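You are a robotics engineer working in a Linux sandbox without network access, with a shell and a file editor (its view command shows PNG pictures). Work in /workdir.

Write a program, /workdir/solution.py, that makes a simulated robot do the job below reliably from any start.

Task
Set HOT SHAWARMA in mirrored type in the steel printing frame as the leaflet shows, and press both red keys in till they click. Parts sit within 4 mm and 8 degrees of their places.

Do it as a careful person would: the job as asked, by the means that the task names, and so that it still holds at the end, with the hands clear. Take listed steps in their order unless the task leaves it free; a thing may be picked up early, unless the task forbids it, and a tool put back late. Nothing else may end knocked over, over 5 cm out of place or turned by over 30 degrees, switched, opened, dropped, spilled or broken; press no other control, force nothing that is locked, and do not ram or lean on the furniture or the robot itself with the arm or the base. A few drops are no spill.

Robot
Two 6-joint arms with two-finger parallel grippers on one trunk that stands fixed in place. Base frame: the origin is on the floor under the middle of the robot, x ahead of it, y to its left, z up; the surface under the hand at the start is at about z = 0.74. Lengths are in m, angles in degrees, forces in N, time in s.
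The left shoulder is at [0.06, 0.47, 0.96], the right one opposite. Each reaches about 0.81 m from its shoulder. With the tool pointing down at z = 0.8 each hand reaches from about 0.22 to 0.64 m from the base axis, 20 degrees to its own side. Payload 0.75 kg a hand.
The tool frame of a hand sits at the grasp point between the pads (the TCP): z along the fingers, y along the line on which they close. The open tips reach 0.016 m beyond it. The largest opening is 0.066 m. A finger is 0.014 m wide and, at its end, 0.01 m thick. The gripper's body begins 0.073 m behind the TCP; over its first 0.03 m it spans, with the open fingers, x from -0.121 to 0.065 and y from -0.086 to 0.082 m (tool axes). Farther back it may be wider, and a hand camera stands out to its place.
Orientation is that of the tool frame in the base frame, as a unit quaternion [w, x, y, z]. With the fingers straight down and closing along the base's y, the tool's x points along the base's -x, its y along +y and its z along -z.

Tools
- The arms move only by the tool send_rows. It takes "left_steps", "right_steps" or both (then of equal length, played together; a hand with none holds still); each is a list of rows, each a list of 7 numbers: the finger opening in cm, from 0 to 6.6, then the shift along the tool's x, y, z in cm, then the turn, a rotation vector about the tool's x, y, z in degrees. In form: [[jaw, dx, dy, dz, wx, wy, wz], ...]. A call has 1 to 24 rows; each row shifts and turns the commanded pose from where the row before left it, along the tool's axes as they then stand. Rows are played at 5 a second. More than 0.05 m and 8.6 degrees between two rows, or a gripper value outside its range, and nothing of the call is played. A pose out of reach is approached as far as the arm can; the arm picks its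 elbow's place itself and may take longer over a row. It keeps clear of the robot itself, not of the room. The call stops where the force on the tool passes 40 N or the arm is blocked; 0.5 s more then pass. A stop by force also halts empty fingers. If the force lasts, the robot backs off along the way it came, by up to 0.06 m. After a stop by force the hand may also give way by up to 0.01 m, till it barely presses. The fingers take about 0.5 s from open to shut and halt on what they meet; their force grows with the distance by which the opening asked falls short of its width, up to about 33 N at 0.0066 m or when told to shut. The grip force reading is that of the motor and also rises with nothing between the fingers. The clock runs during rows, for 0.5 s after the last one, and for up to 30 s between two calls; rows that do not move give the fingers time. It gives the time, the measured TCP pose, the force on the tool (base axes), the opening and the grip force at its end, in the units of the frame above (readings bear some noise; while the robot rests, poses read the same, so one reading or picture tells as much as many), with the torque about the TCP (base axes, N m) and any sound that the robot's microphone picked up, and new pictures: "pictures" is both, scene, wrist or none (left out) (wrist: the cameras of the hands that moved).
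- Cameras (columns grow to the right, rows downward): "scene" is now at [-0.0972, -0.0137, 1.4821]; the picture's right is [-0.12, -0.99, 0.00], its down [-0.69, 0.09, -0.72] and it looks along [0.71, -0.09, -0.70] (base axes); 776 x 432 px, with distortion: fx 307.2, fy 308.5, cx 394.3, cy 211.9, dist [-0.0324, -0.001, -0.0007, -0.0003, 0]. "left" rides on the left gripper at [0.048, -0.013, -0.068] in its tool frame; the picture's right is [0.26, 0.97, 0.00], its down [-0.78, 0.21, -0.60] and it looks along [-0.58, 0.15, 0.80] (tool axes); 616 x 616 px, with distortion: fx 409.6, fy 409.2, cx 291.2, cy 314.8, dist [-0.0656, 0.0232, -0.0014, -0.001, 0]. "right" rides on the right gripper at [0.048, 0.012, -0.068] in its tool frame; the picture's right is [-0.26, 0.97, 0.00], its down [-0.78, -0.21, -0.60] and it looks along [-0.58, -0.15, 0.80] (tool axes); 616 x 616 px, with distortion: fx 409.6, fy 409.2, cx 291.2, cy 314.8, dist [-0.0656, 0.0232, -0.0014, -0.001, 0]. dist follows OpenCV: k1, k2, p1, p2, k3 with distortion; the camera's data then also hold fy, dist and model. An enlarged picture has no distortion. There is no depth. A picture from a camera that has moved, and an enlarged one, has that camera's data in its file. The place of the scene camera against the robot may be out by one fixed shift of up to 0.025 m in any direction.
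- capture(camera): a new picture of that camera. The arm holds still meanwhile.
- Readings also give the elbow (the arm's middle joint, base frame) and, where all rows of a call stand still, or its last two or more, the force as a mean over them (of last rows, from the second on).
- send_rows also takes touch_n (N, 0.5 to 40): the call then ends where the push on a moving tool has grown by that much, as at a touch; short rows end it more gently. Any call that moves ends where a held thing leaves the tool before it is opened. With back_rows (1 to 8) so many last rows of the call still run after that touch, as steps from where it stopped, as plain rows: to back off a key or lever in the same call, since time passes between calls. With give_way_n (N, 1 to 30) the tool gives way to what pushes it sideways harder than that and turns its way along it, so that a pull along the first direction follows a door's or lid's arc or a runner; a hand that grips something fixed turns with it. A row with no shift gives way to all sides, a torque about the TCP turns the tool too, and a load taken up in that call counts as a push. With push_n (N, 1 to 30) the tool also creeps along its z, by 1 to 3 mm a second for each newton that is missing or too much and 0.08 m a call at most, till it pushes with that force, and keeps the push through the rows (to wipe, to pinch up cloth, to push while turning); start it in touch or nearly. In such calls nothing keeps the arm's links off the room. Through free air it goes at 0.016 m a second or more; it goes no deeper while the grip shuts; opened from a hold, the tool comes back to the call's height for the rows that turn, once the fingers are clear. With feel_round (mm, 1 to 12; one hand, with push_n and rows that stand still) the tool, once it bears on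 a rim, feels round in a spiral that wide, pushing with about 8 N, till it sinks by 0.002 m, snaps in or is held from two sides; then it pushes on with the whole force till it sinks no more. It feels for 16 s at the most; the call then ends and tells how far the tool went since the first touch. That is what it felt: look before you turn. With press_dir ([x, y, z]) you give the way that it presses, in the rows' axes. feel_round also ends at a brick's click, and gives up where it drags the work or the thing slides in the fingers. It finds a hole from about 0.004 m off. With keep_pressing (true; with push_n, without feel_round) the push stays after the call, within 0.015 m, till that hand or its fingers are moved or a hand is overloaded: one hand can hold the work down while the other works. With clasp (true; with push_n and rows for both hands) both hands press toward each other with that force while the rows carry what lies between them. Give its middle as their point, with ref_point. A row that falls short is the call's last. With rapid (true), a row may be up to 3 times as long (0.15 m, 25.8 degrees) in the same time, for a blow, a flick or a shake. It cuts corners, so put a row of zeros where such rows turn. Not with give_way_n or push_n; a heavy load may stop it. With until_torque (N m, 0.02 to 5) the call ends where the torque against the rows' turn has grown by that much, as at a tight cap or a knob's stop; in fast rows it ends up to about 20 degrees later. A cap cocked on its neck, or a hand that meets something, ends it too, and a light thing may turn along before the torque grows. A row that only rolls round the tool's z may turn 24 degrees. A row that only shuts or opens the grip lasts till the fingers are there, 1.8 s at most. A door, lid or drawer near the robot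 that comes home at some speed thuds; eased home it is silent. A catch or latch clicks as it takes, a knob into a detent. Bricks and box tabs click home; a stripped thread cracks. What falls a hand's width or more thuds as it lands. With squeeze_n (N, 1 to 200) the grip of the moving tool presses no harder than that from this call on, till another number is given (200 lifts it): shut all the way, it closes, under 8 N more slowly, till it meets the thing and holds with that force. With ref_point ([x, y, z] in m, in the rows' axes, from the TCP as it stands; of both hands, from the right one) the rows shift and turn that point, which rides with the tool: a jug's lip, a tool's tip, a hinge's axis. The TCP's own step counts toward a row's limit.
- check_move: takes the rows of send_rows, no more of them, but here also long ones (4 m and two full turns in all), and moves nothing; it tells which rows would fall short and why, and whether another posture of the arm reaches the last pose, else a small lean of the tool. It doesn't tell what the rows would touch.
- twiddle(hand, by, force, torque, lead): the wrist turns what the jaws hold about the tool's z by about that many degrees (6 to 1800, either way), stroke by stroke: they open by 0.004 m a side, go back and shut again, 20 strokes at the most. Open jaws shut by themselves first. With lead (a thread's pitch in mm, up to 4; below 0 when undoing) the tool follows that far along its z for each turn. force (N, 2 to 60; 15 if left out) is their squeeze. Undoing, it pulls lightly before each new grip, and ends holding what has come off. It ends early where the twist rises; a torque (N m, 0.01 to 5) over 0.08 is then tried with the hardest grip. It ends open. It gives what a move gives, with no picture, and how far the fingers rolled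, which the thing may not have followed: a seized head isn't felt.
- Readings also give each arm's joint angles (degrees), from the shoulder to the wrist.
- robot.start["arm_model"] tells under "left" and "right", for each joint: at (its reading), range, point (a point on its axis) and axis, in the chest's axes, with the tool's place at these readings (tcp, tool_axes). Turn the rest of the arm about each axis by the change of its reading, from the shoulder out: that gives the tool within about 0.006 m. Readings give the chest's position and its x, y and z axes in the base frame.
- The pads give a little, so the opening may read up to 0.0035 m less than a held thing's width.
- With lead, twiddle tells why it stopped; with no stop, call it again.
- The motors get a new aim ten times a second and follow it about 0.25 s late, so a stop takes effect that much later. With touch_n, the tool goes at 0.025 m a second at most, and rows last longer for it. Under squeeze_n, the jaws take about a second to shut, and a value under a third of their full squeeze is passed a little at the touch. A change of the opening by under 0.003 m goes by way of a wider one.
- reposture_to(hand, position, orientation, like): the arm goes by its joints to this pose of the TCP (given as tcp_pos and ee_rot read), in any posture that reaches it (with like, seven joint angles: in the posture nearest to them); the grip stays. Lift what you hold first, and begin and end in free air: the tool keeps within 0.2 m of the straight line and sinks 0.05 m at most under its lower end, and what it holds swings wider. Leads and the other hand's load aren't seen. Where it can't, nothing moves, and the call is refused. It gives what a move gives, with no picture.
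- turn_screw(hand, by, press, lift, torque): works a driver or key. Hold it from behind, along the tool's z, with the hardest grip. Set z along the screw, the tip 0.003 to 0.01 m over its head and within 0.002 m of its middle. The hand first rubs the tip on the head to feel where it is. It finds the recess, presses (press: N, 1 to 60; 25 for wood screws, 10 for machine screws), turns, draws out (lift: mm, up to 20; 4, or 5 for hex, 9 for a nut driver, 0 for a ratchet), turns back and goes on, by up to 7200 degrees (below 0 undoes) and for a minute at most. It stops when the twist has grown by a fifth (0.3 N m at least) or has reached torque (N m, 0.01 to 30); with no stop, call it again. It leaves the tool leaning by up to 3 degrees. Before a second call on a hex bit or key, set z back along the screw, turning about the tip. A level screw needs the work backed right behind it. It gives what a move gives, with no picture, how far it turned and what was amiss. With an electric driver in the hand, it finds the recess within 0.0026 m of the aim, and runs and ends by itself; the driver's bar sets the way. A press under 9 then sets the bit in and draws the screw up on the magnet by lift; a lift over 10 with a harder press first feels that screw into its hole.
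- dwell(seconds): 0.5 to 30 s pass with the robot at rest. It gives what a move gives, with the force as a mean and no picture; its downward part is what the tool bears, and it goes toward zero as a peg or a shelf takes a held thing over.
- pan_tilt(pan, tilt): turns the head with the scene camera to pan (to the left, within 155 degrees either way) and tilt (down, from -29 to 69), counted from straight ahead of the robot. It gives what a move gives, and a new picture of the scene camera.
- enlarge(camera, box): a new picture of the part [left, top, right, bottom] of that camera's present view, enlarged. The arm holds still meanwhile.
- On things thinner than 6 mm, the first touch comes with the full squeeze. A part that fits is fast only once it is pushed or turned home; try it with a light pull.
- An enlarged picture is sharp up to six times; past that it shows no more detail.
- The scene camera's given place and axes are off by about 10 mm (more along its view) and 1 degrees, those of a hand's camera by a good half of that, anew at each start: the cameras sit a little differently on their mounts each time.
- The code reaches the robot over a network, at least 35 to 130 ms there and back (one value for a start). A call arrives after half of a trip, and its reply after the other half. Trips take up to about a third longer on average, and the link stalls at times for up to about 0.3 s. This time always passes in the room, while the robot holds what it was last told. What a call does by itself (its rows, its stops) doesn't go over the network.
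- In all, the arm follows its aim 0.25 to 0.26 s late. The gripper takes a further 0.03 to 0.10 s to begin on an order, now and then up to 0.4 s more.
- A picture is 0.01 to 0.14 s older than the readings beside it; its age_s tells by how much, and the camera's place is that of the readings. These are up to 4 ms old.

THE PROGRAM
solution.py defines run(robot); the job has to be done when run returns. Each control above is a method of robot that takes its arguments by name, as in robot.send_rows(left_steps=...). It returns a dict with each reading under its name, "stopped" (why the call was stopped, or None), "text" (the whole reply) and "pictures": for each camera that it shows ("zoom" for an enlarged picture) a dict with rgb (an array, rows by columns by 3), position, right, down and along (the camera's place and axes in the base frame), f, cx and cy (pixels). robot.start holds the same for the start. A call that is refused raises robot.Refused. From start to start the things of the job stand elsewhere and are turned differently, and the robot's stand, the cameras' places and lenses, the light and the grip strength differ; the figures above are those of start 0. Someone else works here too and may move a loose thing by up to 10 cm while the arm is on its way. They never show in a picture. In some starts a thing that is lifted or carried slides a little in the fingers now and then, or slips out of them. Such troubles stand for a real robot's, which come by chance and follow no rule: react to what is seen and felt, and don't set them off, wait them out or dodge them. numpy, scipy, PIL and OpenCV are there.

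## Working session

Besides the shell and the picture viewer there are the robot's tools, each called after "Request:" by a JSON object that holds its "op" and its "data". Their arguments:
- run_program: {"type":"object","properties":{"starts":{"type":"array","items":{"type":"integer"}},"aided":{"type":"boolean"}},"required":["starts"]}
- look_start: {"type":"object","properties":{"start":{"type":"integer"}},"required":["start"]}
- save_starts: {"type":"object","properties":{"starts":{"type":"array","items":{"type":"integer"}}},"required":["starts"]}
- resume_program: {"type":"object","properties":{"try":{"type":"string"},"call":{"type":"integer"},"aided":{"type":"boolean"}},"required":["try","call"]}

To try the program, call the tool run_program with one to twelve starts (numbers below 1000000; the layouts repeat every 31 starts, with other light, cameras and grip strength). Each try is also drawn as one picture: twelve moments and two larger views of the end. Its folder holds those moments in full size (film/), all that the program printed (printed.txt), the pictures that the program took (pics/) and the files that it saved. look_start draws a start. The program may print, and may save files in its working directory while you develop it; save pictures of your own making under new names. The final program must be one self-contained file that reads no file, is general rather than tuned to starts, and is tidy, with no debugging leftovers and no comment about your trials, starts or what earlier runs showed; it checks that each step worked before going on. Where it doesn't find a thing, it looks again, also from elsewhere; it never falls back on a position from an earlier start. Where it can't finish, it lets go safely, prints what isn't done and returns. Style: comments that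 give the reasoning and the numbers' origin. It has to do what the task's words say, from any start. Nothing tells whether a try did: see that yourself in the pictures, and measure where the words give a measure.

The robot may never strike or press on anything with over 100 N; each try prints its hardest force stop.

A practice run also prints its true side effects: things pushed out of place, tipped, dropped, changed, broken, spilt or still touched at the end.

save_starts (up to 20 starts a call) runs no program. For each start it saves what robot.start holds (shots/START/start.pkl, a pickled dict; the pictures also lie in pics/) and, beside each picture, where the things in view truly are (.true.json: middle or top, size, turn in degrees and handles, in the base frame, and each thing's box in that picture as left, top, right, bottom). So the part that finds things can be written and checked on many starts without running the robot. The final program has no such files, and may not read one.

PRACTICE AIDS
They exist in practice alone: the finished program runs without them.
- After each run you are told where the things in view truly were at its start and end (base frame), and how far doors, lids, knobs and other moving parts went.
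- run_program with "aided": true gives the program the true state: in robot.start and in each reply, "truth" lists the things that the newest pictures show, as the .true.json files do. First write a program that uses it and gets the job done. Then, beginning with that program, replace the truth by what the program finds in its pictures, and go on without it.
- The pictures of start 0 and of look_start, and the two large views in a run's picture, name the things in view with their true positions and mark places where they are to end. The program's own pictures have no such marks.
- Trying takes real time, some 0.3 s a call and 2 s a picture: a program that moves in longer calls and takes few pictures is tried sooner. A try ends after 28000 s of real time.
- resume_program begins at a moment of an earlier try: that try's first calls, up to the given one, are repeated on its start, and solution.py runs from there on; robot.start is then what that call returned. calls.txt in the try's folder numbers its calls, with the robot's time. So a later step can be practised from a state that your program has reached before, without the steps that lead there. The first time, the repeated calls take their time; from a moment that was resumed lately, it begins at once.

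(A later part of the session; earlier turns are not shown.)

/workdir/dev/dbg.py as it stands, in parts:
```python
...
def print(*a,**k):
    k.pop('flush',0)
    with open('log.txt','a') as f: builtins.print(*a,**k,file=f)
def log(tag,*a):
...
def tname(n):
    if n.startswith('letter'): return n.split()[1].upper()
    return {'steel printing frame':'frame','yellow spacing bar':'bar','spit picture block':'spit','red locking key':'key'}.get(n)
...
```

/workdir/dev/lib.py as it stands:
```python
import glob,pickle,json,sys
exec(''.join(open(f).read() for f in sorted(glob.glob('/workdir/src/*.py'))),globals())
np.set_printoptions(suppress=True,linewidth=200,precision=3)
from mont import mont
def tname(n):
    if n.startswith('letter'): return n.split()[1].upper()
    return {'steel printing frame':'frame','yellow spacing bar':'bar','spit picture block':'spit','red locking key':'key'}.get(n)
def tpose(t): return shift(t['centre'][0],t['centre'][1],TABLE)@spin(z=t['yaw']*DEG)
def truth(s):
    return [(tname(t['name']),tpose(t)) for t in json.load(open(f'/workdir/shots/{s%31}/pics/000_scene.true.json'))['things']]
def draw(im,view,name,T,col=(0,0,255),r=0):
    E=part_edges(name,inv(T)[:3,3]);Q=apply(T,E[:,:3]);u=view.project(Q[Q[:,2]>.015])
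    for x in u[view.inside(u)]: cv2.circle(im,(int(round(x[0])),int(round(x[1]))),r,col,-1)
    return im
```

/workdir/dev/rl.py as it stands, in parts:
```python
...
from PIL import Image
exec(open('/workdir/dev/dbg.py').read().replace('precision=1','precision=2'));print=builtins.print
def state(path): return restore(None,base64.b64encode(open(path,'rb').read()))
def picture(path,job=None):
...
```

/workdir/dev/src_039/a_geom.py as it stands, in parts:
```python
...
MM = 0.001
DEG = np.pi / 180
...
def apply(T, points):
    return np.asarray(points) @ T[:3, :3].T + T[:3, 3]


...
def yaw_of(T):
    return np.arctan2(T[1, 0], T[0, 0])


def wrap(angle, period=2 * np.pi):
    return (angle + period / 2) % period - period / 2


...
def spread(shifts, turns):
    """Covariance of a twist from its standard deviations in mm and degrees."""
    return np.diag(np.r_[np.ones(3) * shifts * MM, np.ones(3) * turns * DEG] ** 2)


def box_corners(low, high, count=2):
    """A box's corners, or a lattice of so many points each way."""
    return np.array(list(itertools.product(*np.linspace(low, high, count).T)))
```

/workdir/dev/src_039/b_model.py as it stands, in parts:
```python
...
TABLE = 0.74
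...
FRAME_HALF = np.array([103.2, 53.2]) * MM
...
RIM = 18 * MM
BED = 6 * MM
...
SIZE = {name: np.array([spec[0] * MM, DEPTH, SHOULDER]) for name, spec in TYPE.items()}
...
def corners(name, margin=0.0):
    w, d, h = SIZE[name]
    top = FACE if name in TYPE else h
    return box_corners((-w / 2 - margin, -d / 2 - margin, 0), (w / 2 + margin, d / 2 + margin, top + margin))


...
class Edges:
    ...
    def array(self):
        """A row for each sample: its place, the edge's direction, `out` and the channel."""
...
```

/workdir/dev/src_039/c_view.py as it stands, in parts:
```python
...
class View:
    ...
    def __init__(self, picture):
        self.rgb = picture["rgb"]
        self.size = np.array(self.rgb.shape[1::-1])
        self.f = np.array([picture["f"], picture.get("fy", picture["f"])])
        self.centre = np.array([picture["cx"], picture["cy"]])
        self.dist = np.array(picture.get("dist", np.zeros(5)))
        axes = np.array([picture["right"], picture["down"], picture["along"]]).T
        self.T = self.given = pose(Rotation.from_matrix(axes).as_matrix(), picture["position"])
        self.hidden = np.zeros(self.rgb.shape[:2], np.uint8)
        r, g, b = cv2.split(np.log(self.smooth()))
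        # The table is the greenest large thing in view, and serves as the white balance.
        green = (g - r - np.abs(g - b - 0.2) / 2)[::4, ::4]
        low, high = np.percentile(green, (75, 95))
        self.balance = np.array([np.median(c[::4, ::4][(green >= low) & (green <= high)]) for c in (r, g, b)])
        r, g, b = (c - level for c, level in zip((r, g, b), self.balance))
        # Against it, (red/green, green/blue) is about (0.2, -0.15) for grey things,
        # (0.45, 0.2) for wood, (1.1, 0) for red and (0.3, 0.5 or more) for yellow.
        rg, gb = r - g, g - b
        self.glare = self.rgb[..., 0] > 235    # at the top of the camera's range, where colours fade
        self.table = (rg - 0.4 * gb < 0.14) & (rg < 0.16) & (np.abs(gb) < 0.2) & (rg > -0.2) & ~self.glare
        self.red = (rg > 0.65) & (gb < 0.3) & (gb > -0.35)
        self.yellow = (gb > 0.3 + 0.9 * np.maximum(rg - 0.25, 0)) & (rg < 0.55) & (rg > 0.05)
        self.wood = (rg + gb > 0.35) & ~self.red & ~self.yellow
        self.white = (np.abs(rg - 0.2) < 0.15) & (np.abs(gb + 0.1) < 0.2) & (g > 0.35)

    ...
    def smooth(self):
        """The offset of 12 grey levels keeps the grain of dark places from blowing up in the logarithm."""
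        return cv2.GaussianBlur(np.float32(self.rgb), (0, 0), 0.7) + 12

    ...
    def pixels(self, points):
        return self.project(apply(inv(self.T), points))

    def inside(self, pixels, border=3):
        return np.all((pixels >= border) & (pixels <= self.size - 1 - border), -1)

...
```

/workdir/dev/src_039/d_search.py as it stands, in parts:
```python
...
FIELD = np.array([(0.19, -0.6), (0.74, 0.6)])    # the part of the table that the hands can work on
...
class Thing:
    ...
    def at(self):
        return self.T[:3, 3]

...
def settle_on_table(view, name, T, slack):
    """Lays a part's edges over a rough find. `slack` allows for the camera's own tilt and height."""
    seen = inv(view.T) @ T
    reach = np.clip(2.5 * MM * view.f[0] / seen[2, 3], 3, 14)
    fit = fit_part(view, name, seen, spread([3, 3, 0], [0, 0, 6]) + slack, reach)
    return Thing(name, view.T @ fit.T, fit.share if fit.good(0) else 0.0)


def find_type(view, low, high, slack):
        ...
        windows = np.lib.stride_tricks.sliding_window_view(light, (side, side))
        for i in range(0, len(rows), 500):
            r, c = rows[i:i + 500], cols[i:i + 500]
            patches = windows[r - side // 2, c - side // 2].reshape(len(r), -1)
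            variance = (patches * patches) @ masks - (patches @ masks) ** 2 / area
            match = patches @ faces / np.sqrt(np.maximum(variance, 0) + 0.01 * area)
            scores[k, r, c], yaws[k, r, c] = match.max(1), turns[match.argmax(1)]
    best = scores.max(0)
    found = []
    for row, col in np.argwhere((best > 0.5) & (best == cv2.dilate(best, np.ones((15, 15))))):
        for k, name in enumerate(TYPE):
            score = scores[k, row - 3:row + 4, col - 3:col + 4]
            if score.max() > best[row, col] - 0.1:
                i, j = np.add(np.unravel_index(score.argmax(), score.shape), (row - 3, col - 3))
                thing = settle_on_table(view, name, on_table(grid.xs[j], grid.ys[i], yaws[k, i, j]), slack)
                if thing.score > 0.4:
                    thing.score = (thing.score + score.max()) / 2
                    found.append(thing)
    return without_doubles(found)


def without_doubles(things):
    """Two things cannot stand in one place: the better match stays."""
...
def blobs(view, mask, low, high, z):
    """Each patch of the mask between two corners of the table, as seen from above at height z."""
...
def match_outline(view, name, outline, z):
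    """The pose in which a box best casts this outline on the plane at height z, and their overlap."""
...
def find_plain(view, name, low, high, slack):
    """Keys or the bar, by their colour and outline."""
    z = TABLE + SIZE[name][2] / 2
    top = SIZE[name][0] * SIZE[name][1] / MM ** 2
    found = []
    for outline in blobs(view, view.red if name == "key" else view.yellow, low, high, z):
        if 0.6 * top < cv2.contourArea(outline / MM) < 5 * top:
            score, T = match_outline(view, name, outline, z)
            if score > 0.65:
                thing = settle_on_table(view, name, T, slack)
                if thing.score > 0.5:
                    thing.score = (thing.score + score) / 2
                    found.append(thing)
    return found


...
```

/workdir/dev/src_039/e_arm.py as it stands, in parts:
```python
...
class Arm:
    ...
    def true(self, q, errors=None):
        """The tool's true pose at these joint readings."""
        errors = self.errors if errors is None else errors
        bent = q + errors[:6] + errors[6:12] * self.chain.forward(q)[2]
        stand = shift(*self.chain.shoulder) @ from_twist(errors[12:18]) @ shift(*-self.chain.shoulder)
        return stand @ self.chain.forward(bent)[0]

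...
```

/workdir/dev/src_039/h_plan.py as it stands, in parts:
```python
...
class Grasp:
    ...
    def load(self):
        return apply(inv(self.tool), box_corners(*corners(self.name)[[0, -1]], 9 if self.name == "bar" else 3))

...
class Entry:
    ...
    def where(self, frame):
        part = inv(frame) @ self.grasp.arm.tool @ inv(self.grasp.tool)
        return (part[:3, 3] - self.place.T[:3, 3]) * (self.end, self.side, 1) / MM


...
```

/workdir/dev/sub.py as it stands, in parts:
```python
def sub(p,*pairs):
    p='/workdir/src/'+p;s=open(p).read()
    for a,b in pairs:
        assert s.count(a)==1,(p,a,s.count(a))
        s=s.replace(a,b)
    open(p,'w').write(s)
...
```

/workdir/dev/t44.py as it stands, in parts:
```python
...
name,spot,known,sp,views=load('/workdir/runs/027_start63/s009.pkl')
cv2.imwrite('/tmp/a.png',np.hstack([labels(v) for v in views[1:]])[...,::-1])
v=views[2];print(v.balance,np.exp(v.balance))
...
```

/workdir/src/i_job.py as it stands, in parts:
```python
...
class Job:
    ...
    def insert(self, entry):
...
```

Request:
{"op": "save_starts", "data": {"starts": [1040,1041,1042,1043,1044,1045,1046,1047,1048,1049,1050,1051,1052,1053,1054,1055,1056,1057,1058,1059]}}

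```text
shots/1040: start.pkl, pics/000_scene.true.json, pics/000_right.true.json, pics/000_left.true.json
shots/1041: start.pkl, pics/000_scene.true.json, pics/000_right.true.json, pics/000_left.true.json
shots/1042: start.pkl, pics/000_scene.true.json, pics/000_right.true.json, pics/000_left.true.json
shots/1043: start.pkl, pics/000_scene.true.json, pics/000_right.true.json, pics/000_left.true.json
shots/1044: start.pkl, pics/000_scene.true.json, pics/000_right.true.json, pics/000_left.true.json
shots/1045: start.pkl, pics/000_scene.true.json, pics/000_right.true.json, pics/000_left.true.json
shots/1046: start.pkl, pics/000_scene.true.json, pics/000_right.true.json, pics/000_left.true.json
shots/1047: start.pkl, pics/000_scene.true.json, pics/000_right.true.json, pics/000_left.true.json
shots/1048: start.pkl, pics/000_scene.true.json, pics/000_right.true.json, pics/000_left.true.json
shots/1049: start.pkl, pics/000_scene.true.json, pics/000_right.true.json, pics/000_left.true.json
shots/1050: start.pkl, pics/000_scene.true.json, pics/000_right.true.json, pics/000_left.true.json
shots/1051: start.pkl, pics/000_scene.true.json, pics/000_right.true.json, pics/000_left.true.json
shots/1052: start.pkl, pics/000_scene.true.json, pics/000_right.true.json, pics/000_left.true.json
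shots/1053: start.pkl, pics/000_scene.true.json, pics/000_right.true.json, pics/000_left.true.json
shots/1054: start.pkl, pics/000_scene.true.json, pics/000_right.true.json, pics/000_left.true.json
shots/1055: start.pkl, pics/000_scene.true.json, pics/000_right.true.json, pics/000_left.true.json
shots/1056: start.pkl, pics/000_scene.true.json, pics/000_right.true.json, pics/000_left.true.json
shots/1057: start.pkl, pics/000_scene.true.json, pics/000_right.true.json, pics/000_left.true.json
shots/1058: start.pkl, pics/000_scene.true.json, pics/000_right.true.json, pics/000_left.true.json
shots/1059: start.pkl, pics/000_scene.true.json, pics/000_right.true.json, pics/000_left.true.json
```

Request:
{"op": "save_starts", "data": {"starts": [1060,1061,1062,1063,1064,1065,1066,1067,1068,1069,1070,1071,1072,1073,1074,1075,1076,1077,1078,1079]}}

```text
shots/1060: start.pkl, pics/000_scene.true.json, pics/000_right.true.json, pics/000_left.true.json
shots/1061: start.pkl, pics/000_scene.true.json, pics/000_right.true.json, pics/000_left.true.json
shots/1062: start.pkl, pics/000_scene.true.json, pics/000_right.true.json, pics/000_left.true.json
shots/1063: start.pkl, pics/000_scene.true.json, pics/000_right.true.json, pics/000_left.true.json
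shots/1064: start.pkl, pics/000_scene.true.json, pics/000_right.true.json, pics/000_left.true.json
shots/1065: start.pkl, pics/000_scene.true.json, pics/000_right.true.json, pics/000_left.true.json
shots/1066: start.pkl, pics/000_scene.true.json, pics/000_right.true.json, pics/000_left.true.json
shots/1067: start.pkl, pics/000_scene.true.json, pics/000_right.true.json, pics/000_left.true.json
shots/1068: start.pkl, pics/000_scene.true.json, pics/000_right.true.json, pics/000_left.true.json
shots/1069: start.pkl, pics/000_scene.true.json, pics/000_right.true.json, pics/000_left.true.json
shots/1070: start.pkl, pics/000_scene.true.json, pics/000_right.true.json, pics/000_left.true.json
shots/1071: start.pkl, pics/000_scene.true.json, pics/000_right.true.json, pics/000_left.true.json
shots/1072: start.pkl, pics/000_scene.true.json, pics/000_right.true.json, pics/000_left.true.json
shots/1073: start.pkl, pics/000_scene.true.json, pics/000_right.true.json, pics/000_left.true.json
shots/1074: start.pkl, pics/000_scene.true.json, pics/000_right.true.json, pics/000_left.true.json
shots/1075: start.pkl, pics/000_scene.true.json, pics/000_right.true.json, pics/000_left.true.json
shots/1076: start.pkl, pics/000_scene.true.json, pics/000_right.true.json, pics/000_left.true.json
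shots/1077: start.pkl, pics/000_scene.true.json, pics/000_right.true.json, pics/000_left.true.json
shots/1078: start.pkl, pics/000_scene.true.json, pics/000_right.true.json, pics/000_left.true.json
shots/1079: start.pkl, pics/000_scene.true.json, pics/000_right.true.json, pics/000_left.true.json
```

Request:
{"op": "save_starts", "data": {"starts": [1080,1081,1082,1083,1084,1085,1086,1087,1088,1089,1090,1091,1092,1093,1094,1095,1096,1097,1098,1099]}}

```text
shots/1080: start.pkl, pics/000_scene.true.json, pics/000_right.true.json, pics/000_left.true.json
shots/1081: start.pkl, pics/000_scene.true.json, pics/000_right.true.json, pics/000_left.true.json
shots/1082: start.pkl, pics/000_scene.true.json, pics/000_right.true.json, pics/000_left.true.json
shots/1083: start.pkl, pics/000_scene.true.json, pics/000_right.true.json, pics/000_left.true.json
shots/1084: start.pkl, pics/000_scene.true.json, pics/000_right.true.json, pics/000_left.true.json
shots/1085: start.pkl, pics/000_scene.true.json, pics/000_right.true.json, pics/000_left.true.json
shots/1086: start.pkl, pics/000_scene.true.json, pics/000_right.true.json, pics/000_left.true.json
shots/1087: start.pkl, pics/000_scene.true.json, pics/000_right.true.json, pics/000_left.true.json
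shots/1088: start.pkl, pics/000_scene.true.json, pics/000_right.true.json, pics/000_left.true.json
shots/1089: start.pkl, pics/000_scene.true.json, pics/000_right.true.json, pics/000_left.true.json
shots/1090: start.pkl, pics/000_scene.true.json, pics/000_right.true.json, pics/000_left.true.json
shots/1091: start.pkl, pics/000_scene.true.json, pics/000_right.true.json, pics/000_left.true.json
shots/1092: start.pkl, pics/000_scene.true.json, pics/000_right.true.json, pics/000_left.true.json
shots/1093: start.pkl, pics/000_scene.true.json, pics/000_right.true.json, pics/000_left.true.json
shots/1094: start.pkl, pics/000_scene.true.json, pics/000_right.true.json, pics/000_left.true.json
shots/1095: start.pkl, pics/000_scene.true.json, pics/000_right.true.json, pics/000_left.true.json
shots/1096: start.pkl, pics/000_scene.true.json, pics/000_right.true.json, pics/000_left.true.json
shots/1097: start.pkl, pics/000_scene.true.json, pics/000_right.true.json, pics/000_left.true.json
shots/1098: start.pkl, pics/000_scene.true.json, pics/000_right.true.json, pics/000_left.true.json
shots/1099: start.pkl, pics/000_scene.true.json, pics/000_right.true.json, pics/000_left.true.json
```

Request:
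{"op": "save_starts", "data": {"starts": [1100,1101,1102,1103,1104,1105,1106,1107,1108,1109,1110,1111,1112,1113,1114,1115,1116,1117,1118,1119]}}

```text
shots/1100: start.pkl, pics/000_scene.true.json, pics/000_right.true.json, pics/000_left.true.json
shots/1101: start.pkl, pics/000_scene.true.json, pics/000_right.true.json, pics/000_left.true.json
shots/1102: start.pkl, pics/000_scene.true.json, pics/000_right.true.json, pics/000_left.true.json
shots/1103: start.pkl, pics/000_scene.true.json, pics/000_right.true.json, pics/000_left.true.json
shots/1104: start.pkl, pics/000_scene.true.json, pics/000_right.true.json, pics/000_left.true.json
shots/1105: start.pkl, pics/000_scene.true.json, pics/000_right.true.json, pics/000_left.true.json
shots/1106: start.pkl, pics/000_scene.true.json, pics/000_right.true.json, pics/000_left.true.json
shots/1107: start.pkl, pics/000_scene.true.json, pics/000_right.true.json, pics/000_left.true.json
shots/1108: start.pkl, pics/000_scene.true.json, pics/000_right.true.json, pics/000_left.true.json
shots/1109: start.pkl, pics/000_scene.true.json, pics/000_right.true.json, pics/000_left.true.json
shots/1110: start.pkl, pics/000_scene.true.json, pics/000_right.true.json, pics/000_left.true.json
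shots/1111: start.pkl, pics/000_scene.true.json, pics/000_right.true.json, pics/000_left.true.json
shots/1112: start.pkl, pics/000_scene.true.json, pics/000_right.true.json, pics/000_left.true.json
shots/1113: start.pkl, pics/000_scene.true.json, pics/000_right.true.json, pics/000_left.true.json
shots/1114: start.pkl, pics/000_scene.true.json, pics/000_right.true.json, pics/000_left.true.json
shots/1115: start.pkl, pics/000_scene.true.json, pics/000_right.true.json, pics/000_left.true.json
shots/1116: start.pkl, pics/000_scene.true.json, pics/000_right.true.json, pics/000_left.true.json
shots/1117: start.pkl, pics/000_scene.true.json, pics/000_right.true.json, pics/000_left.true.json
shots/1118: start.pkl, pics/000_scene.true.json, pics/000_right.true.json, pics/000_left.true.json
shots/1119: start.pkl, pics/000_scene.true.json, pics/000_right.true.json, pics/000_left.true.json
```

Request:
{"op": "save_starts", "data": {"starts": [1120,1121,1122,1123,1124,1125,1126,1127,1128,1129,1130,1131,1132,1133,1134,1135,1136,1137,1138,29]}}

```text
shots/1120: start.pkl, pics/000_scene.true.json, pics/000_right.true.json, pics/000_left.true.json
shots/1121: start.pkl, pics/000_scene.true.json, pics/000_right.true.json, pics/000_left.true.json
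shots/1122: start.pkl, pics/000_scene.true.json, pics/000_right.true.json, pics/000_left.true.json
shots/1123: start.pkl, pics/000_scene.true.json, pics/000_right.true.json, pics/000_left.true.json
shots/1124: start.pkl, pics/000_scene.true.json, pics/000_right.true.json, pics/000_left.true.json
shots/1125: start.pkl, pics/000_scene.true.json, pics/000_right.true.json, pics/000_left.true.json
shots/1126: start.pkl, pics/000_scene.true.json, pics/000_right.true.json, pics/000_left.true.json
shots/1127: start.pkl, pics/000_scene.true.json, pics/000_right.true.json, pics/000_left.true.json
shots/1128: start.pkl, pics/000_scene.true.json, pics/000_right.true.json, pics/000_left.true.json
shots/1129: start.pkl, pics/000_scene.true.json, pics/000_right.true.json, pics/000_left.true.json
shots/1130: start.pkl, pics/000_scene.true.json, pics/000_right.true.json, pics/000_left.true.json
shots/1131: start.pkl, pics/000_scene.true.json, pics/000_right.true.json, pics/000_left.true.json
shots/1132: start.pkl, pics/000_scene.true.json, pics/000_right.true.json, pics/000_left.true.json
shots/1133: start.pkl, pics/000_scene.true.json, pics/000_right.true.json, pics/000_left.true.json
shots/1134: start.pkl, pics/000_scene.true.json, pics/000_right.true.json, pics/000_left.true.json
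shots/1135: start.pkl, pics/000_scene.true.json, pics/000_right.true.json, pics/000_left.true.json
shots/1136: start.pkl, pics/000_scene.true.json, pics/000_right.true.json, pics/000_left.true.json
shots/1137: start.pkl, pics/000_scene.true.json, pics/000_right.true.json, pics/000_left.true.json
shots/1138: start.pkl, pics/000_scene.true.json, pics/000_right.true.json, pics/000_left.true.json
shots/29: start.pkl, pics/000_scene.true.json, pics/000_right.true.json, pics/000_left.true.json
```

```bash
cd /workdir && export PYTHONPATH=dev:$PYTHONPATH && cat > dev/col2.py <<'E'
from rl import *
out=[]
for d in sorted(glob.glob('/workdir/shots/*')):
  s=int(d.split('/')[-1])
  for cam in('scene','right','left'):
    v=picture(f'{d}/pics/000_{cam}.png');L=np.log(v.smooth())-v.balance
    for t in json.load(open(f'{d}/pics/000_{cam}.true.json'))['things']:
        n=tname(t['name'])
        if n is None or 'box' not in t: continue
        T=tpose(t);C=corners(n) if n!='frame' else box_corners((*-FRAME_HALF,0),(*FRAME_HALF,RIM))
        u=v.pixels(apply(T,C));b=np.array(t['box'],float).reshape(2,2)
        if b.min()<2 or (b[1]>v.size-3).any(): continue
        k=(b[1]-b[0])/(u.max(0)-u.min(0))
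        if abs(k-1).max()>.2: continue
        off=b.mean(0)-.5-(u.max(0)+u.min(0))/2
        w,dd,h=SIZE[n]
        if n=='bar': P=np.array([(x,0,h) for x in np.linspace(-.085,.085,30)])
        elif n=='key': P=np.array([(0,y,h) for y in np.linspace(-.008,.008,5)])
        elif n=='spit': P=np.array([(x,y,h) for x in (-.022,-.018,-.014) for y in(-.01,.01)])
        elif n=='frame': P=np.array([(x,y,z) for x in np.linspace(-.07,.07,10) for y,z in((-.046,RIM),(.046,RIM),(0,BED))])
        else: continue
        p=np.int32(v.pixels(apply(T,P))+off+.5);p=p[v.inside(p)]
        if len(p): 
            i=(p[:,1],p[:,0]);out.append((s,cam,n,v.rgb[i],L[i],np.exp(v.balance),v.yellow[i],v.wood[i],v.red[i],v.table[i]))
pickle.dump(out,open('/tmp/col.pkl','wb'))
E
python3 dev/col2.py; cat > dev/col3.py <<'E'
from rl import *
out=pickle.load(open('/tmp/col.pkl','rb'))
for name,j in(('bar',6),('spit',7),('key',8)):
    R=[o for o in out if o[2]==name and np.median(o[3][:,0])>60 and not o[9].mean()>.3];print(name,len(R),'low cover:',sum(o[j].mean()<.7 for o in R))
    for o in sorted(R,key=lambda o:o[j].mean())[:22]:
        L=np.median(o[4],0);print('  ',o[0],o[1],np.median(o[3],0),o[5].round(),'rg %.2f gb %.2f cover %.2f'%(L[0]-L[1],L[1]-L[2],o[j].mean()))
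E
python3 dev/col3.py
```

```text
bar 230 low cover: 36
   1074 scene [255.  255.  168.5] [153. 155. 126.] rg 0.02 gb 0.18 cover 0.00
   1074 right [255.  254.5 151.5] [127. 144. 111.] rg 0.12 gb 0.23 cover 0.00
   1104 right [250. 238. 136.] [126. 138. 107.] rg 0.14 gb 0.26 cover 0.00
   1112 scene [255. 255. 171.] [154. 170. 127.] rg 0.10 gb 0.09 cover 0.00
   1125 scene [246. 243. 148.] [129. 143. 114.] rg 0.11 gb 0.23 cover 0.00
   9 scene [253.  236.5 111. ] [178. 168. 138.] rg 0.01 gb 0.50 cover 0.00
   1094 scene [240. 242. 157.] [145. 159. 133.] rg 0.09 gb 0.23 cover 0.03
   1015 scene [252. 255. 170.] [143. 159. 128.] rg 0.10 gb 0.17 cover 0.07
   1030 scene [250. 255. 189.] [146. 163. 126.] rg 0.09 gb 0.03 cover 0.07
   15 scene [252.5 255.  158. ] [147. 164. 137.] rg 0.10 gb 0.27 cover 0.07
   1066 scene [255.  254.  163.5] [162. 179. 153.] rg 0.11 gb 0.25 cover 0.10
   10 scene [255. 254. 158.] [147. 160. 127.] rg 0.09 gb 0.21 cover 0.13
   1007 scene [255.  252.  166.5] [164. 171. 140.] rg 0.05 gb 0.19 cover 0.13
   1104 scene [255.  248.  142.5] [145. 154. 120.] rg 0.08 gb 0.26 cover 0.13
   1039 scene [244.  245.5 148. ] [135. 153. 120.] rg 0.12 gb 0.23 cover 0.17
   1045 scene [241.  239.  147.5] [122. 139. 113.] rg 0.14 gb 0.24 cover 0.20
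   1057 scene [255. 255. 156.] [160. 176. 137.] rg 0.09 gb 0.21 cover 0.23
   1111 scene [255. 255. 170.] [139. 158. 121.] rg 0.13 gb 0.11 cover 0.23
   1049 scene [240.  255.  193.5] [156. 182. 157.] rg 0.10 gb 0.12 cover 0.27
   1135 scene [255. 255. 164.] [153. 174. 146.] rg 0.13 gb 0.23 cover 0.27
   1012 right [255.  254.5 145. ] [128. 148. 117.] rg 0.15 gb 0.29 cover 0.33
   1008 scene [252.  250.5 155.5] [151. 167. 133.] rg 0.11 gb 0.23 cover 0.37
spit 545 low cover: 252
   1 scene [255.  229.  164.5] [140. 147. 117.] rg 0.14 gb 0.07 cover 0.00
   1 left [255.  254.  198.5] [132. 155. 124.] rg 0.17 gb 0.01 cover 0.00
   10 scene [255.  250.5 200. ] [147. 160. 127.] rg 0.11 gb -0.02 cover 0.00
   10 scene [255.  238.5 176.5] [147. 160. 127.] rg 0.14 gb 0.05 cover 0.00
   10 left [245.  232.  177.5] [130. 147. 114.] rg 0.18 gb -0.00 cover 0.00
   1001 scene [255. 249. 185.] [158. 177. 142.] rg 0.15 gb 0.05 cover 0.00
   1001 left [255. 255. 207.] [153. 180. 145.] rg 0.16 gb -0.02 cover 0.00
   1002 scene [240.5 229.  173. ] [117. 126. 105.] rg 0.10 gb 0.08 cover 0.00
   1002 scene [236.  210.  148.5] [117. 126. 105.] rg 0.18 gb 0.13 cover 0.00
   1005 scene [245. 212. 146.] [126. 127. 102.] rg 0.14 gb 0.14 cover 0.00
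   1007 scene [255.  245.  189.5] [164. 171. 140.] rg 0.10 gb 0.05 cover 0.00
   1007 scene [255. 247. 197.] [164. 171. 140.] rg 0.07 gb 0.01 cover 0.00
   1008 scene [255.  251.5 207.5] [151. 167. 133.] rg 0.12 gb -0.05 cover 0.00
   1008 scene [152.5 142.  110. ] [151. 167. 133.] rg 0.21 gb 0.03 cover 0.00
   1009 scene [255.  239.  166.5] [148. 169. 134.] rg 0.19 gb 0.11 cover 0.00
   1010 scene [249.  225.5 159.5] [113. 122.  95.] rg 0.16 gb 0.08 cover 0.00
   1015 scene [250.5 243.5 197.5] [143. 159. 128.] rg 0.13 gb -0.01 cover 0.00
   1015 scene [242.5 235.  189. ] [143. 159. 128.] rg 0.14 gb -0.00 cover 0.00
   1015 left [255. 227. 160.] [138. 146. 112.] rg 0.17 gb 0.07 cover 0.00
   1015 left [255.  219.5 151. ] [138. 146. 112.] rg 0.19 gb 0.09 cover 0.00
   1016 scene [255.  247.5 188.5] [151. 162. 126.] rg 0.10 gb 0.01 cover 0.00
   1016 scene [255.  226.5 157.5] [151. 162. 126.] rg 0.18 gb 0.08 cover 0.00
key 280 low cover: 1
   1124 left [255. 143. 126.] [156. 179. 138.] rg 0.70 gb -0.15 cover 0.60
   0 scene [240.  77.  63.] [114. 125. 101.] rg 1.09 gb -0.04 cover 1.00
   0 left [254.  80.  68.] [114. 134. 104.] rg 1.24 gb -0.11 cover 1.00
   1 scene [246.  68.  56.] [140. 147. 117.] rg 1.17 gb -0.08 cover 1.00
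   1 right [226.  72.  64.] [112. 129. 109.] rg 1.19 gb -0.06 cover 1.00
   1 left [255.  78.  68.] [132. 155. 124.] rg 1.27 gb -0.10 cover 1.00
   10 scene [237.  95.  80.] [147. 160. 127.] rg 0.88 gb -0.08 cover 1.00
   10 left [238.  77.  65.] [130. 147. 114.] rg 1.15 gb -0.11 cover 1.00
   1000 scene [206.  70.  64.] [ 96. 117. 102.] rg 1.13 gb -0.06 cover 1.00
   1001 scene [242.  89.  72.] [158. 177. 142.] rg 0.96 gb -0.05 cover 1.00
   1002 scene [204.  73.  58.] [117. 126. 105.] rg 0.94 gb 0.00 cover 1.00
   1002 left [238.  64.  54.] [111. 134. 108.] rg 1.37 gb -0.07 cover 1.00
   1003 scene [230.  79.  66.] [114. 128. 101.] rg 1.07 gb -0.06 cover 1.00
   1003 right [185.  66.  55.] [ 88. 103.  80.] rg 1.07 gb -0.10 cover 1.00
   1003 left [199.  60.  48.] [102. 118.  91.] rg 1.24 gb -0.07 cover 1.00
   1004 scene [199.  60.  48.] [102. 109.  87.] rg 1.13 gb -0.07 cover 1.00
   1005 scene [220.  80.  62.] [126. 127. 102.] rg 0.88 gb 0.00 cover 1.00
   1005 left [227.  56.  42.] [113. 129. 100.] rg 1.39 gb -0.03 cover 1.00
   1006 scene [240.  73.  56.] [125. 137. 107.] rg 1.13 gb -0.03 cover 1.00
   1006 left [255.  99.  82.] [136. 159. 121.] rg 1.02 gb -0.10 cover 1.00
   1007 scene [242. 105.  90.] [164. 171. 140.] rg 0.77 gb -0.07 cover 1.00
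   1007 right [227. 113. 104.] [115. 135. 110.] rg 0.81 gb -0.13 cover 1.00
```

```bash
cd /workdir && export PYTHONPATH=dev:$PYTHONPATH && cat > dev/col4.py <<'E'
from rl import *
out=pickle.load(open('/tmp/col.pkl','rb'))
im=np.full((700,1400,3),255,np.uint8)
col={'bar':(0,170,200),'spit':(40,80,150),'frame':(200,0,0),'key':(0,0,255)}
for o in out:
    if o[2]=='key': continue
    for rgb,L in zip(o[3],o[4]):
        if rgb[0]<60: continue
        x=(700 if rgb[0]>235 else 0)+int((L[0]-L[1]+.3)*600);y=int(700-(L[1]-L[2]+.4)*450)
        cv2.circle(im,(x,y),1,col[o[2]],-1)
for k in(0,700):
    for g in np.arange(-.2,.81,.2): cv2.line(im,(k+int((g+.3)*600),0),(k+int((g+.3)*600),700),(200,200,200));cv2.putText(im,'%.1f'%g,(k+int((g+.3)*600),690),0,.5,(0,0,0))
for g in np.arange(-.2,1.1,.2): cv2.line(im,(0,int(700-(g+.4)*450)),(1400,int(700-(g+.4)*450)),(200,200,200));cv2.putText(im,'%.1f'%g,(0,int(700-(g+.4)*450)),0,.5,(0,0,0))
cv2.imwrite('/tmp/a.png',im)
B={}
for o in out: B[o[0],o[1]]=o[5]
for cam in('scene','right','left'):
    R=[(s,b) for (s,c),b in B.items() if c==cam]
    for t,key in(('dark',lambda b:b[1]),('bright',lambda b:-b[1]),('warm',lambda b:b[2]/b[0]),('cold',lambda b:b[0]/b[2])):
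        print(cam,t,[(s,*map(int,b)) for s,b in sorted(R,key=lambda r:key(r[1]))[:5]])
E
python3 dev/col4.py
```

```text
scene dark [(1108, 77, 89, 76), (1102, 87, 99, 79), (1130, 96, 102, 77), (1055, 93, 104, 84), (1132, 96, 104, 87)]
scene bright [(1065, 186, 208, 178), (1131, 163, 184, 159), (1049, 155, 182, 157), (1071, 165, 180, 149), (1066, 162, 179, 152)]
scene warm [(2, 142, 138, 108), (9, 178, 168, 138), (1130, 96, 102, 77), (1041, 99, 106, 80), (1018, 122, 126, 99)]
scene cold [(1000, 95, 117, 101), (1062, 100, 122, 103), (1067, 105, 126, 108), (14, 101, 120, 103), (1049, 155, 182, 157)]
right dark [(1075, 79, 97, 82), (1053, 88, 99, 77), (1072, 89, 101, 81), (1108, 84, 101, 86), (1078, 92, 102, 81)]
right bright [(1105, 145, 171, 137), (0, 133, 160, 129), (1056, 135, 160, 132), (29, 132, 154, 118), (1016, 137, 154, 117)]
right warm [(1004, 120, 119, 87), (1090, 117, 117, 87), (1028, 108, 114, 84), (9, 127, 141, 104), (1120, 118, 130, 97)]
right cold [(1000, 99, 123, 107), (1066, 103, 129, 110), (1086, 112, 134, 117), (1075, 79, 97, 82), (1065, 101, 124, 106)]
left dark [(1026, 76, 85, 64), (14, 83, 97, 80), (1108, 87, 98, 79), (1130, 91, 102, 78), (1134, 90, 105, 85)]
left bright [(1001, 153, 179, 144), (1124, 156, 179, 137), (1049, 151, 172, 136), (1093, 148, 171, 132), (1039, 146, 168, 135)]
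left warm [(11, 111, 113, 83), (1013, 100, 106, 78), (1118, 136, 149, 107), (1041, 134, 145, 105), (9, 130, 140, 103)]
left cold [(1023, 110, 136, 119), (1106, 117, 148, 126), (1038, 99, 123, 105), (1062, 99, 124, 104), (1022, 117, 147, 122)]
```

View /tmp/a.png

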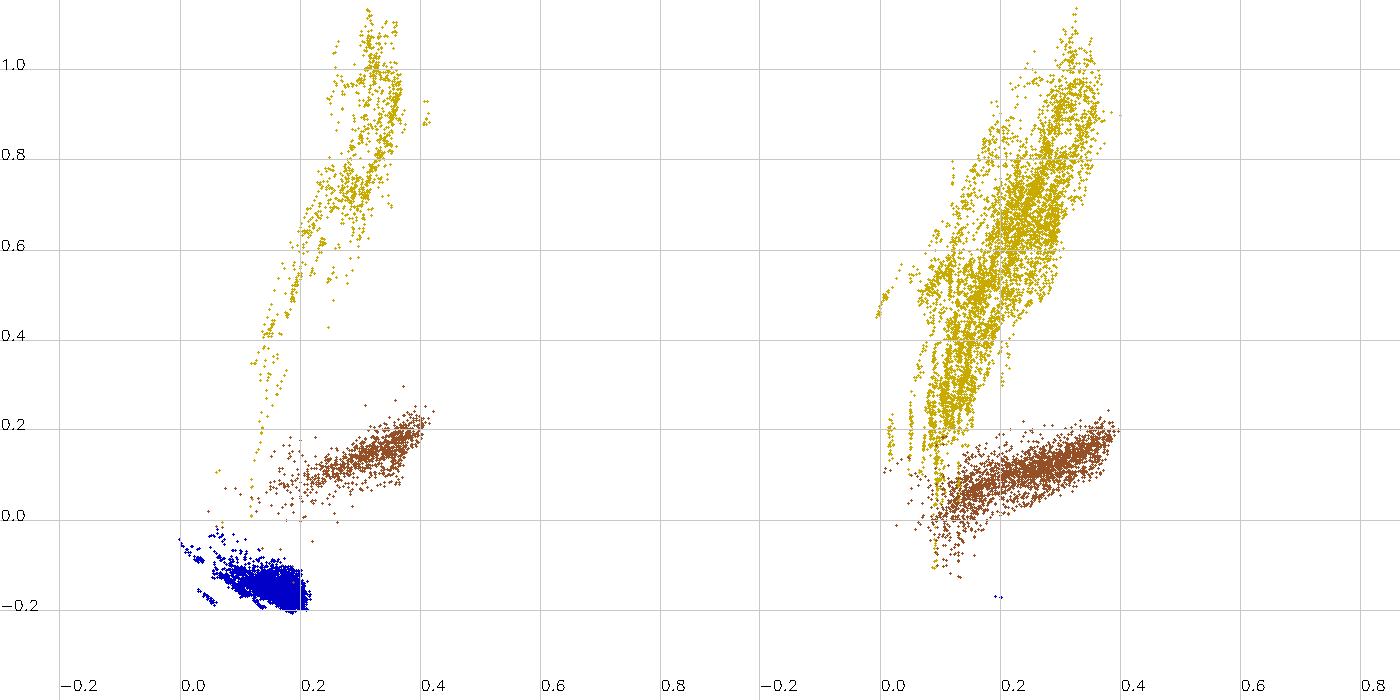

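```bash
cd /workdir && export PYTHONPATH=dev:$PYTHONPATH && cat > dev/col5.py <<'E'
from rl import *
import sys
miss=[];n=0;false=[]
for d in sorted(glob.glob('/workdir/shots/*')):
  s=int(d.split('/')[-1])
  for cam in('scene','right','left'):
    tt=[t for t in json.load(open(f'{d}/pics/000_{cam}.true.json'))['things'] if tname(t['name'])=='bar']
    v=picture(f'{d}/pics/000_{cam}.png')
    f=find_plain(v,'bar',*FIELD,spread([0,0,3],[.5,.5,0]) if cam=='scene' else spread([0,0,10],[4,4,0]))
    t=next(t for t in json.load(open(f'{d}/pics/000_scene.true.json'))['things'] if tname(t['name'])=='bar') if any(tname(t['name'])=='bar' for t in json.load(open(f'{d}/pics/000_scene.true.json'))['things']) else (tt or [None])[0]
    if t is None: continue
    ok=[x for x in f if np.linalg.norm(x.at[:2]-t['centre'][:2])<.06 and abs(wrap(yaw_of(x.T)-t['yaw']*DEG,np.pi))<10*DEG]
    if len(ok)<len(f): false.append((s,cam))
    if tt and cam=='scene':
        n+=1
        if not ok: miss.append(s)
print(n,len(miss),miss,'false',false)
E
python3 dev/col5.py
python3 - <<'E'
from sub import sub
sub('c_view.py',('''        self.glare = self.rgb[..., 0] > 235    # at the top of the camera's range, where colours fade
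''','''        # At the top of the camera's range both wood and yellow fade, towards (0.1, 0).
        self.glare = self.rgb[..., 0] > 235
'''),
('''        self.yellow = (gb > 0.3 + 0.9 * np.maximum(rg - 0.25, 0)) & (rg < 0.55) & (rg > 0.05)
        self.wood = (rg + gb > 0.35) & ~self.red & ~self.yellow
''','''        self.yellow = np.where(self.glare, gb > 0.1 + 0.6 * rg,
                               (gb > 0.3 + 0.9 * np.maximum(rg - 0.25, 0)) & (rg < 0.55) & (rg > 0.05))
        self.wood = ((rg + gb > 0.35) | self.glare & (gb > -0.03)) & ~self.red & ~self.yellow
'''))
E
python3 dev/col5.py
python3 - <<'E'
from sub import sub
sub('d_search.py',('''    """Keys or the bar, by their colour and outline."""
''','''    """Keys or the bar, by their colour and outline. In strong light the bar may be as pale as wood."""
'''),('''    found = []
    for outline in blobs(view, view.red if name == "key" else view.yellow, low, high, z):
''','''    masks, found = [view.red] if name == "key" else [view.yellow, view.yellow | view.wood & view.glare], []
    for outline in itertools.chain(*(blobs(view, mask, low, high, z) for mask in masks)):
'''),('''                    found.append(thing)
    return found
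''','''                    found.append(thing)
    return without_doubles(found)
'''))
E
python3 dev/col5.py
```

```text
156 59 [0, 1, 10, 1001, 1003, 1004, 1007, 1008, 1009, 1012, 1013, 1015, 1016, 1022, 1024, 1030, 1031, 1035, 1039, 1043, 1045, 1047, 1049, 1054, 1056, 1057, 1065, 1066, 1067, 1070, 1071, 1073, 1074, 1085, 1086, 1090, 1092, 1093, 1094, 1104, 1111, 1112, 1115, 1116, 1117, 1125, 1128, 1129, 1130, 1132, 1135, 1137, 12, 15, 29, 3, 4, 8, 9] false []
156 35 [0, 1003, 1004, 1008, 1009, 1012, 1013, 1015, 1016, 1024, 1030, 1031, 1035, 1039, 1047, 1049, 1054, 1057, 1067, 1070, 1071, 1085, 1090, 1093, 1111, 1112, 1116, 1117, 1128, 1129, 1130, 1132, 3, 4, 9] false []
156 28 [0, 1003, 1004, 1008, 1009, 1012, 1013, 1024, 1030, 1031, 1035, 1039, 1047, 1049, 1054, 1067, 1070, 1085, 1093, 1116, 1117, 1128, 1129, 1130, 1132, 3, 4, 9] false []
```

```bash
cd /workdir && export PYTHONPATH=dev:$PYTHONPATH && cat > dev/col6.py <<'E'
from rl import *
ims=[]
for s in [0, 1003, 1004, 1008, 1009, 1012, 1013, 1024, 1030, 1031, 1035, 1039, 1047, 1049, 1054, 1067, 1070, 1085, 1093, 1116, 1117, 1128, 1129, 1130, 1132, 3, 4, 9]:
    d=f'/workdir/shots/{s}';v=picture(f'{d}/pics/000_scene.png')
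    b=next(t for t in json.load(open(f'{d}/pics/000_scene.true.json'))['things'] if tname(t['name'])=='bar')['box']
    x,y=(b[0]+b[2])//2,(b[1]+b[3])//2
    m=np.zeros_like(v.rgb);m[v.table]=(0,90,0);m[v.wood]=(150,100,40);m[v.red]=(255,0,0);m[v.yellow]=(255,255,0);m[v.white&~v.wood&~v.yellow]=(255,255,255)
    c=np.hstack([a[y-55:y+55,x-40:x+40] for a in(v.rgb,m)]);c=cv2.resize(c,None,fx=2,fy=2,interpolation=0);cv2.putText(c,str(s),(2,16),0,.6,(0,255,255),2);ims.append(c)
cv2.imwrite('/tmp/a.png',np.vstack([np.hstack(ims[i:i+7]) for i in range(0,28,7)])[...,::-1])
E
python3 dev/col6.py
```

```text
(no output)
```

View /tmp/a.png

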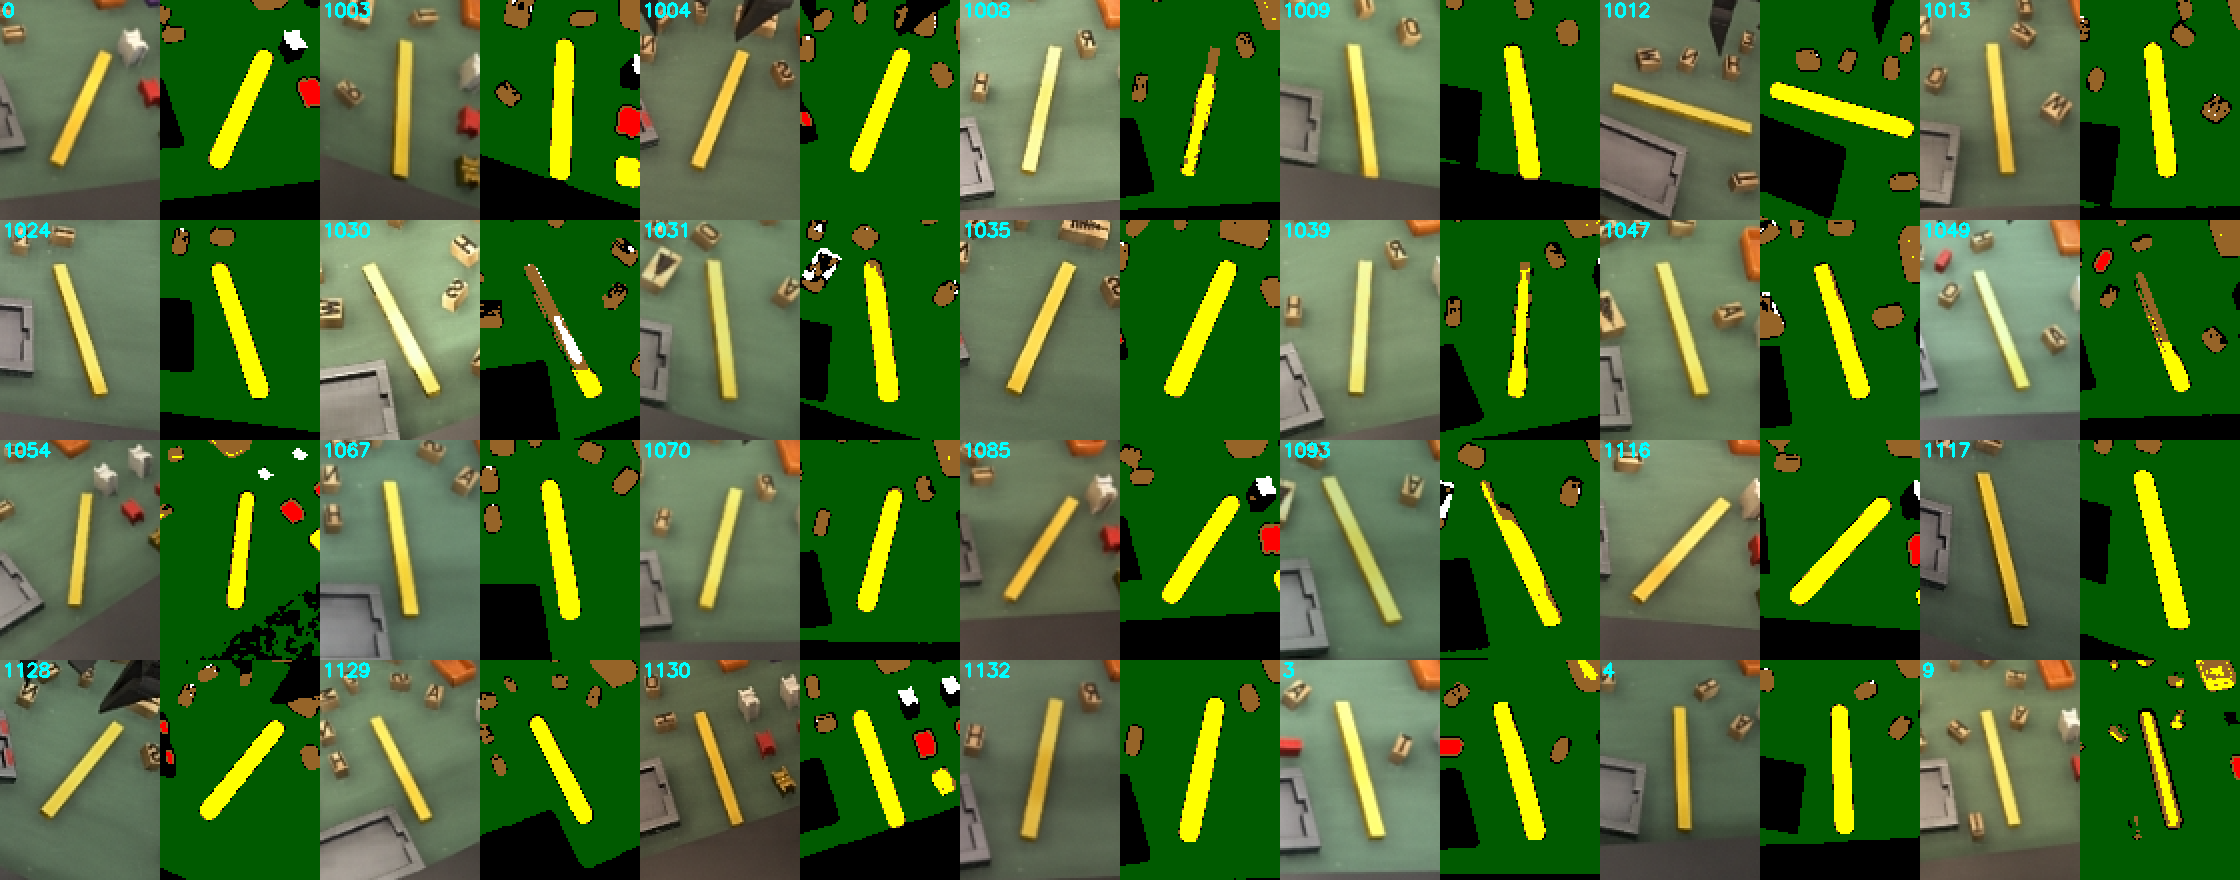

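```bash
cd /workdir && export PYTHONPATH=dev:$PYTHONPATH && cat > dev/col7.py <<'E'
from rl import *
for s in [0, 1003, 1004, 1008, 1009, 1012, 1013, 1024, 1030, 1031, 1035, 1039, 1047, 1049, 1054, 1067, 1070, 1085, 1093, 1116, 1117, 1128, 1129, 1130, 1132, 3, 4, 9]:
    d=f'/workdir/shots/{s}';v=picture(f'{d}/pics/000_scene.png');z=TABLE+.006;o=[]
    for mask in (v.yellow,v.yellow|v.wood&v.glare):
      for outline in blobs(v,mask,*FIELD,z):
        a=cv2.contourArea(outline/MM)/193/16
        if .6<a<5:
            sc,T=match_outline(v,'bar',outline,z)
            if sc>.4: o.append('a%.1f o%.2f f%.2f'%(a,sc,settle_on_table(v,'bar',T,spread([0,0,3],[.5,.5,0])).score))
    print(s,*o,sep=' | ')
E
python3 dev/col7.py; cat dev/x18.py
```

```text
0 | a1.5 o0.58 f1.00 | a1.5 o0.58 f1.00
1003 | a1.5 o0.76 f0.48 | a1.5 o0.76 f0.48
1004 | a1.4 o0.61 f0.99 | a1.4 o0.61 f0.99
1008 | a0.7 o0.51 f0.67 | a0.9 o0.64 f0.97
1009 | a1.4 o0.74 f0.49 | a1.4 o0.74 f0.49
1012 | a1.6 o0.76 f0.50 | a1.6 o0.76 f0.50
1013 | a1.5 o0.62 f0.91 | a1.5 o0.62 f0.91
1024 | a1.4 o0.73 f0.45 | a1.4 o0.73 f0.45
1030
1031 | a1.4 o0.72 f0.39 | a1.4 o0.72 f0.39
1035 | a1.4 o0.63 f0.98 | a1.4 o0.63 f0.98
1039 | a0.7 o0.59 f0.70 | a0.8 o0.63 f0.74
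1047 | a1.3 o0.78 f0.45 | a1.3 o0.78 f0.45
1049 | a0.9 o0.57 f0.38
1054 | a1.3 o0.62 f0.99 | a1.3 o0.62 f0.99
1067 | a1.4 o0.73 f0.50 | a1.4 o0.73 f0.50
1070 | a1.4 o0.61 f1.00 | a1.4 o0.61 f1.00
1085 | a1.5 o0.58 f0.93 | a1.5 o0.58 f0.93
1093 | a1.0 o0.62 f0.42 | a1.0 o0.62 f0.42
1116 | a1.5 o0.61 f0.97 | a1.5 o0.61 f0.97
1117 | a1.7 o0.67 f0.49 | a1.7 o0.67 f0.49
1128 | a1.3 o0.64 f0.88 | a1.3 o0.64 f0.88
1129 | a1.6 o0.64 f0.91 | a1.6 o0.64 f0.91
1130 | a1.4 o0.64 f0.80 | a1.4 o0.64 f0.80
1132 | a1.4 o0.64 f0.91 | a1.4 o0.64 f0.91
3 | a1.4 o0.80 f0.49 | a1.4 o0.80 f0.49
4 | a1.6 o0.62 f1.00 | a1.6 o0.62 f1.00
9 | a0.7 o0.62 f0.98 | a0.7 o0.62 f0.98 | a0.7 o0.43 f0.31
def run(robot):
    robot=calls(robot)
    job=Job(robot)
    for job.busy in job.arms: job.clear()
    job.survey()
    builtins.print(job.frame.at.round(2)*100,"".join(sorted(t.name[0] for t in job.things)),'%.2f'%min(t.score for t in job.things),[(t.name,round(t.score,2)) for t in job.things if t.name in('key','bar')])
```

```bash
cd /workdir && export PYTHONPATH=dev:$PYTHONPATH && python3 - <<'E'
from rl import *
out=pickle.load(open('/tmp/col.pkl','rb'))
for o in out:
    if o[2]=='bar' and o[0] in(1093,1030,1049) and o[1]=='scene':
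        print(o[0]);print(o[3][::3].tolist());print(np.c_[o[4][:,0]-o[4][:,1],o[4][:,1]-o[4][:,2],o[4][:,1]][::3].T)
E
python3 - <<'E'
import sys;sys.path.insert(0,'/workdir/dev')
from sub import sub
sub('d_search.py',('''    masks, found = [view.red] if name == "key" else [view.yellow, view.yellow | view.wood & view.glare], []
''','''    masks, found = [view.red] if name == "key" else [view.yellow, view.yellow | view.wood | view.glare], []
    lenience = 0.15 * (name == "bar")    # other things resemble a key, but none is so long and thin
'''),('''            if score > 0.65:
                thing = settle_on_table(view, name, T, slack)
                if thing.score > 0.5:
''','''            if score > 0.65 - lenience:
                thing = settle_on_table(view, name, T, slack)
                if thing.score > 0.5 - lenience:
'''))
E
python3 dev/col5.py
```

```text
1030
[[248, 240, 117], [249, 253, 168], [251, 255, 217], [252, 255, 219], [251, 255, 208], [250, 254, 207], [249, 254, 187], [252, 255, 175], [251, 255, 189], [250, 255, 189]]
[[ 0.14  0.09  0.09  0.09  0.09  0.09  0.09  0.1   0.09  0.09]
 [ 0.41  0.14 -0.09 -0.1  -0.06 -0.05  0.04  0.1   0.04  0.03]
 [ 0.44  0.49  0.5   0.5   0.5   0.49  0.49  0.5   0.5   0.5 ]]
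1049
[[237, 242, 124], [238, 246, 130], [238, 251, 148], [239, 255, 180], [239, 255, 195], [238, 255, 191], [240, 255, 197], [240, 255, 199], [239, 254, 202], [240, 255, 211]]
[[0.14 0.12 0.11 0.1  0.1  0.1  0.1  0.1  0.1  0.1 ]
 [0.47 0.44 0.34 0.18 0.11 0.13 0.1  0.09 0.07 0.04]
 [0.33 0.35 0.37 0.38 0.38 0.38 0.38 0.38 0.38 0.38]]
1093
[[203, 211, 112], [203, 215, 122], [203, 211, 106], [202, 205, 94], [204, 206, 95], [202, 204, 89], [203, 210, 105], [203, 216, 128], [205, 219, 140], [204, 219, 141]]
[[0.16 0.15 0.17 0.19 0.19 0.19 0.17 0.14 0.14 0.14]
 [0.36 0.31 0.41 0.49 0.49 0.52 0.41 0.27 0.2  0.2 ]
 [0.58 0.59 0.57 0.55 0.55 0.55 0.57 0.6  0.61 0.61]]
156 0 [] false [(1007, 'scene'), (1022, 'scene'), (1025, 'left'), (1070, 'scene'), (1074, 'scene'), (1113, 'scene'), (1124, 'left'), (1131, 'scene'), (29, 'right')]
```

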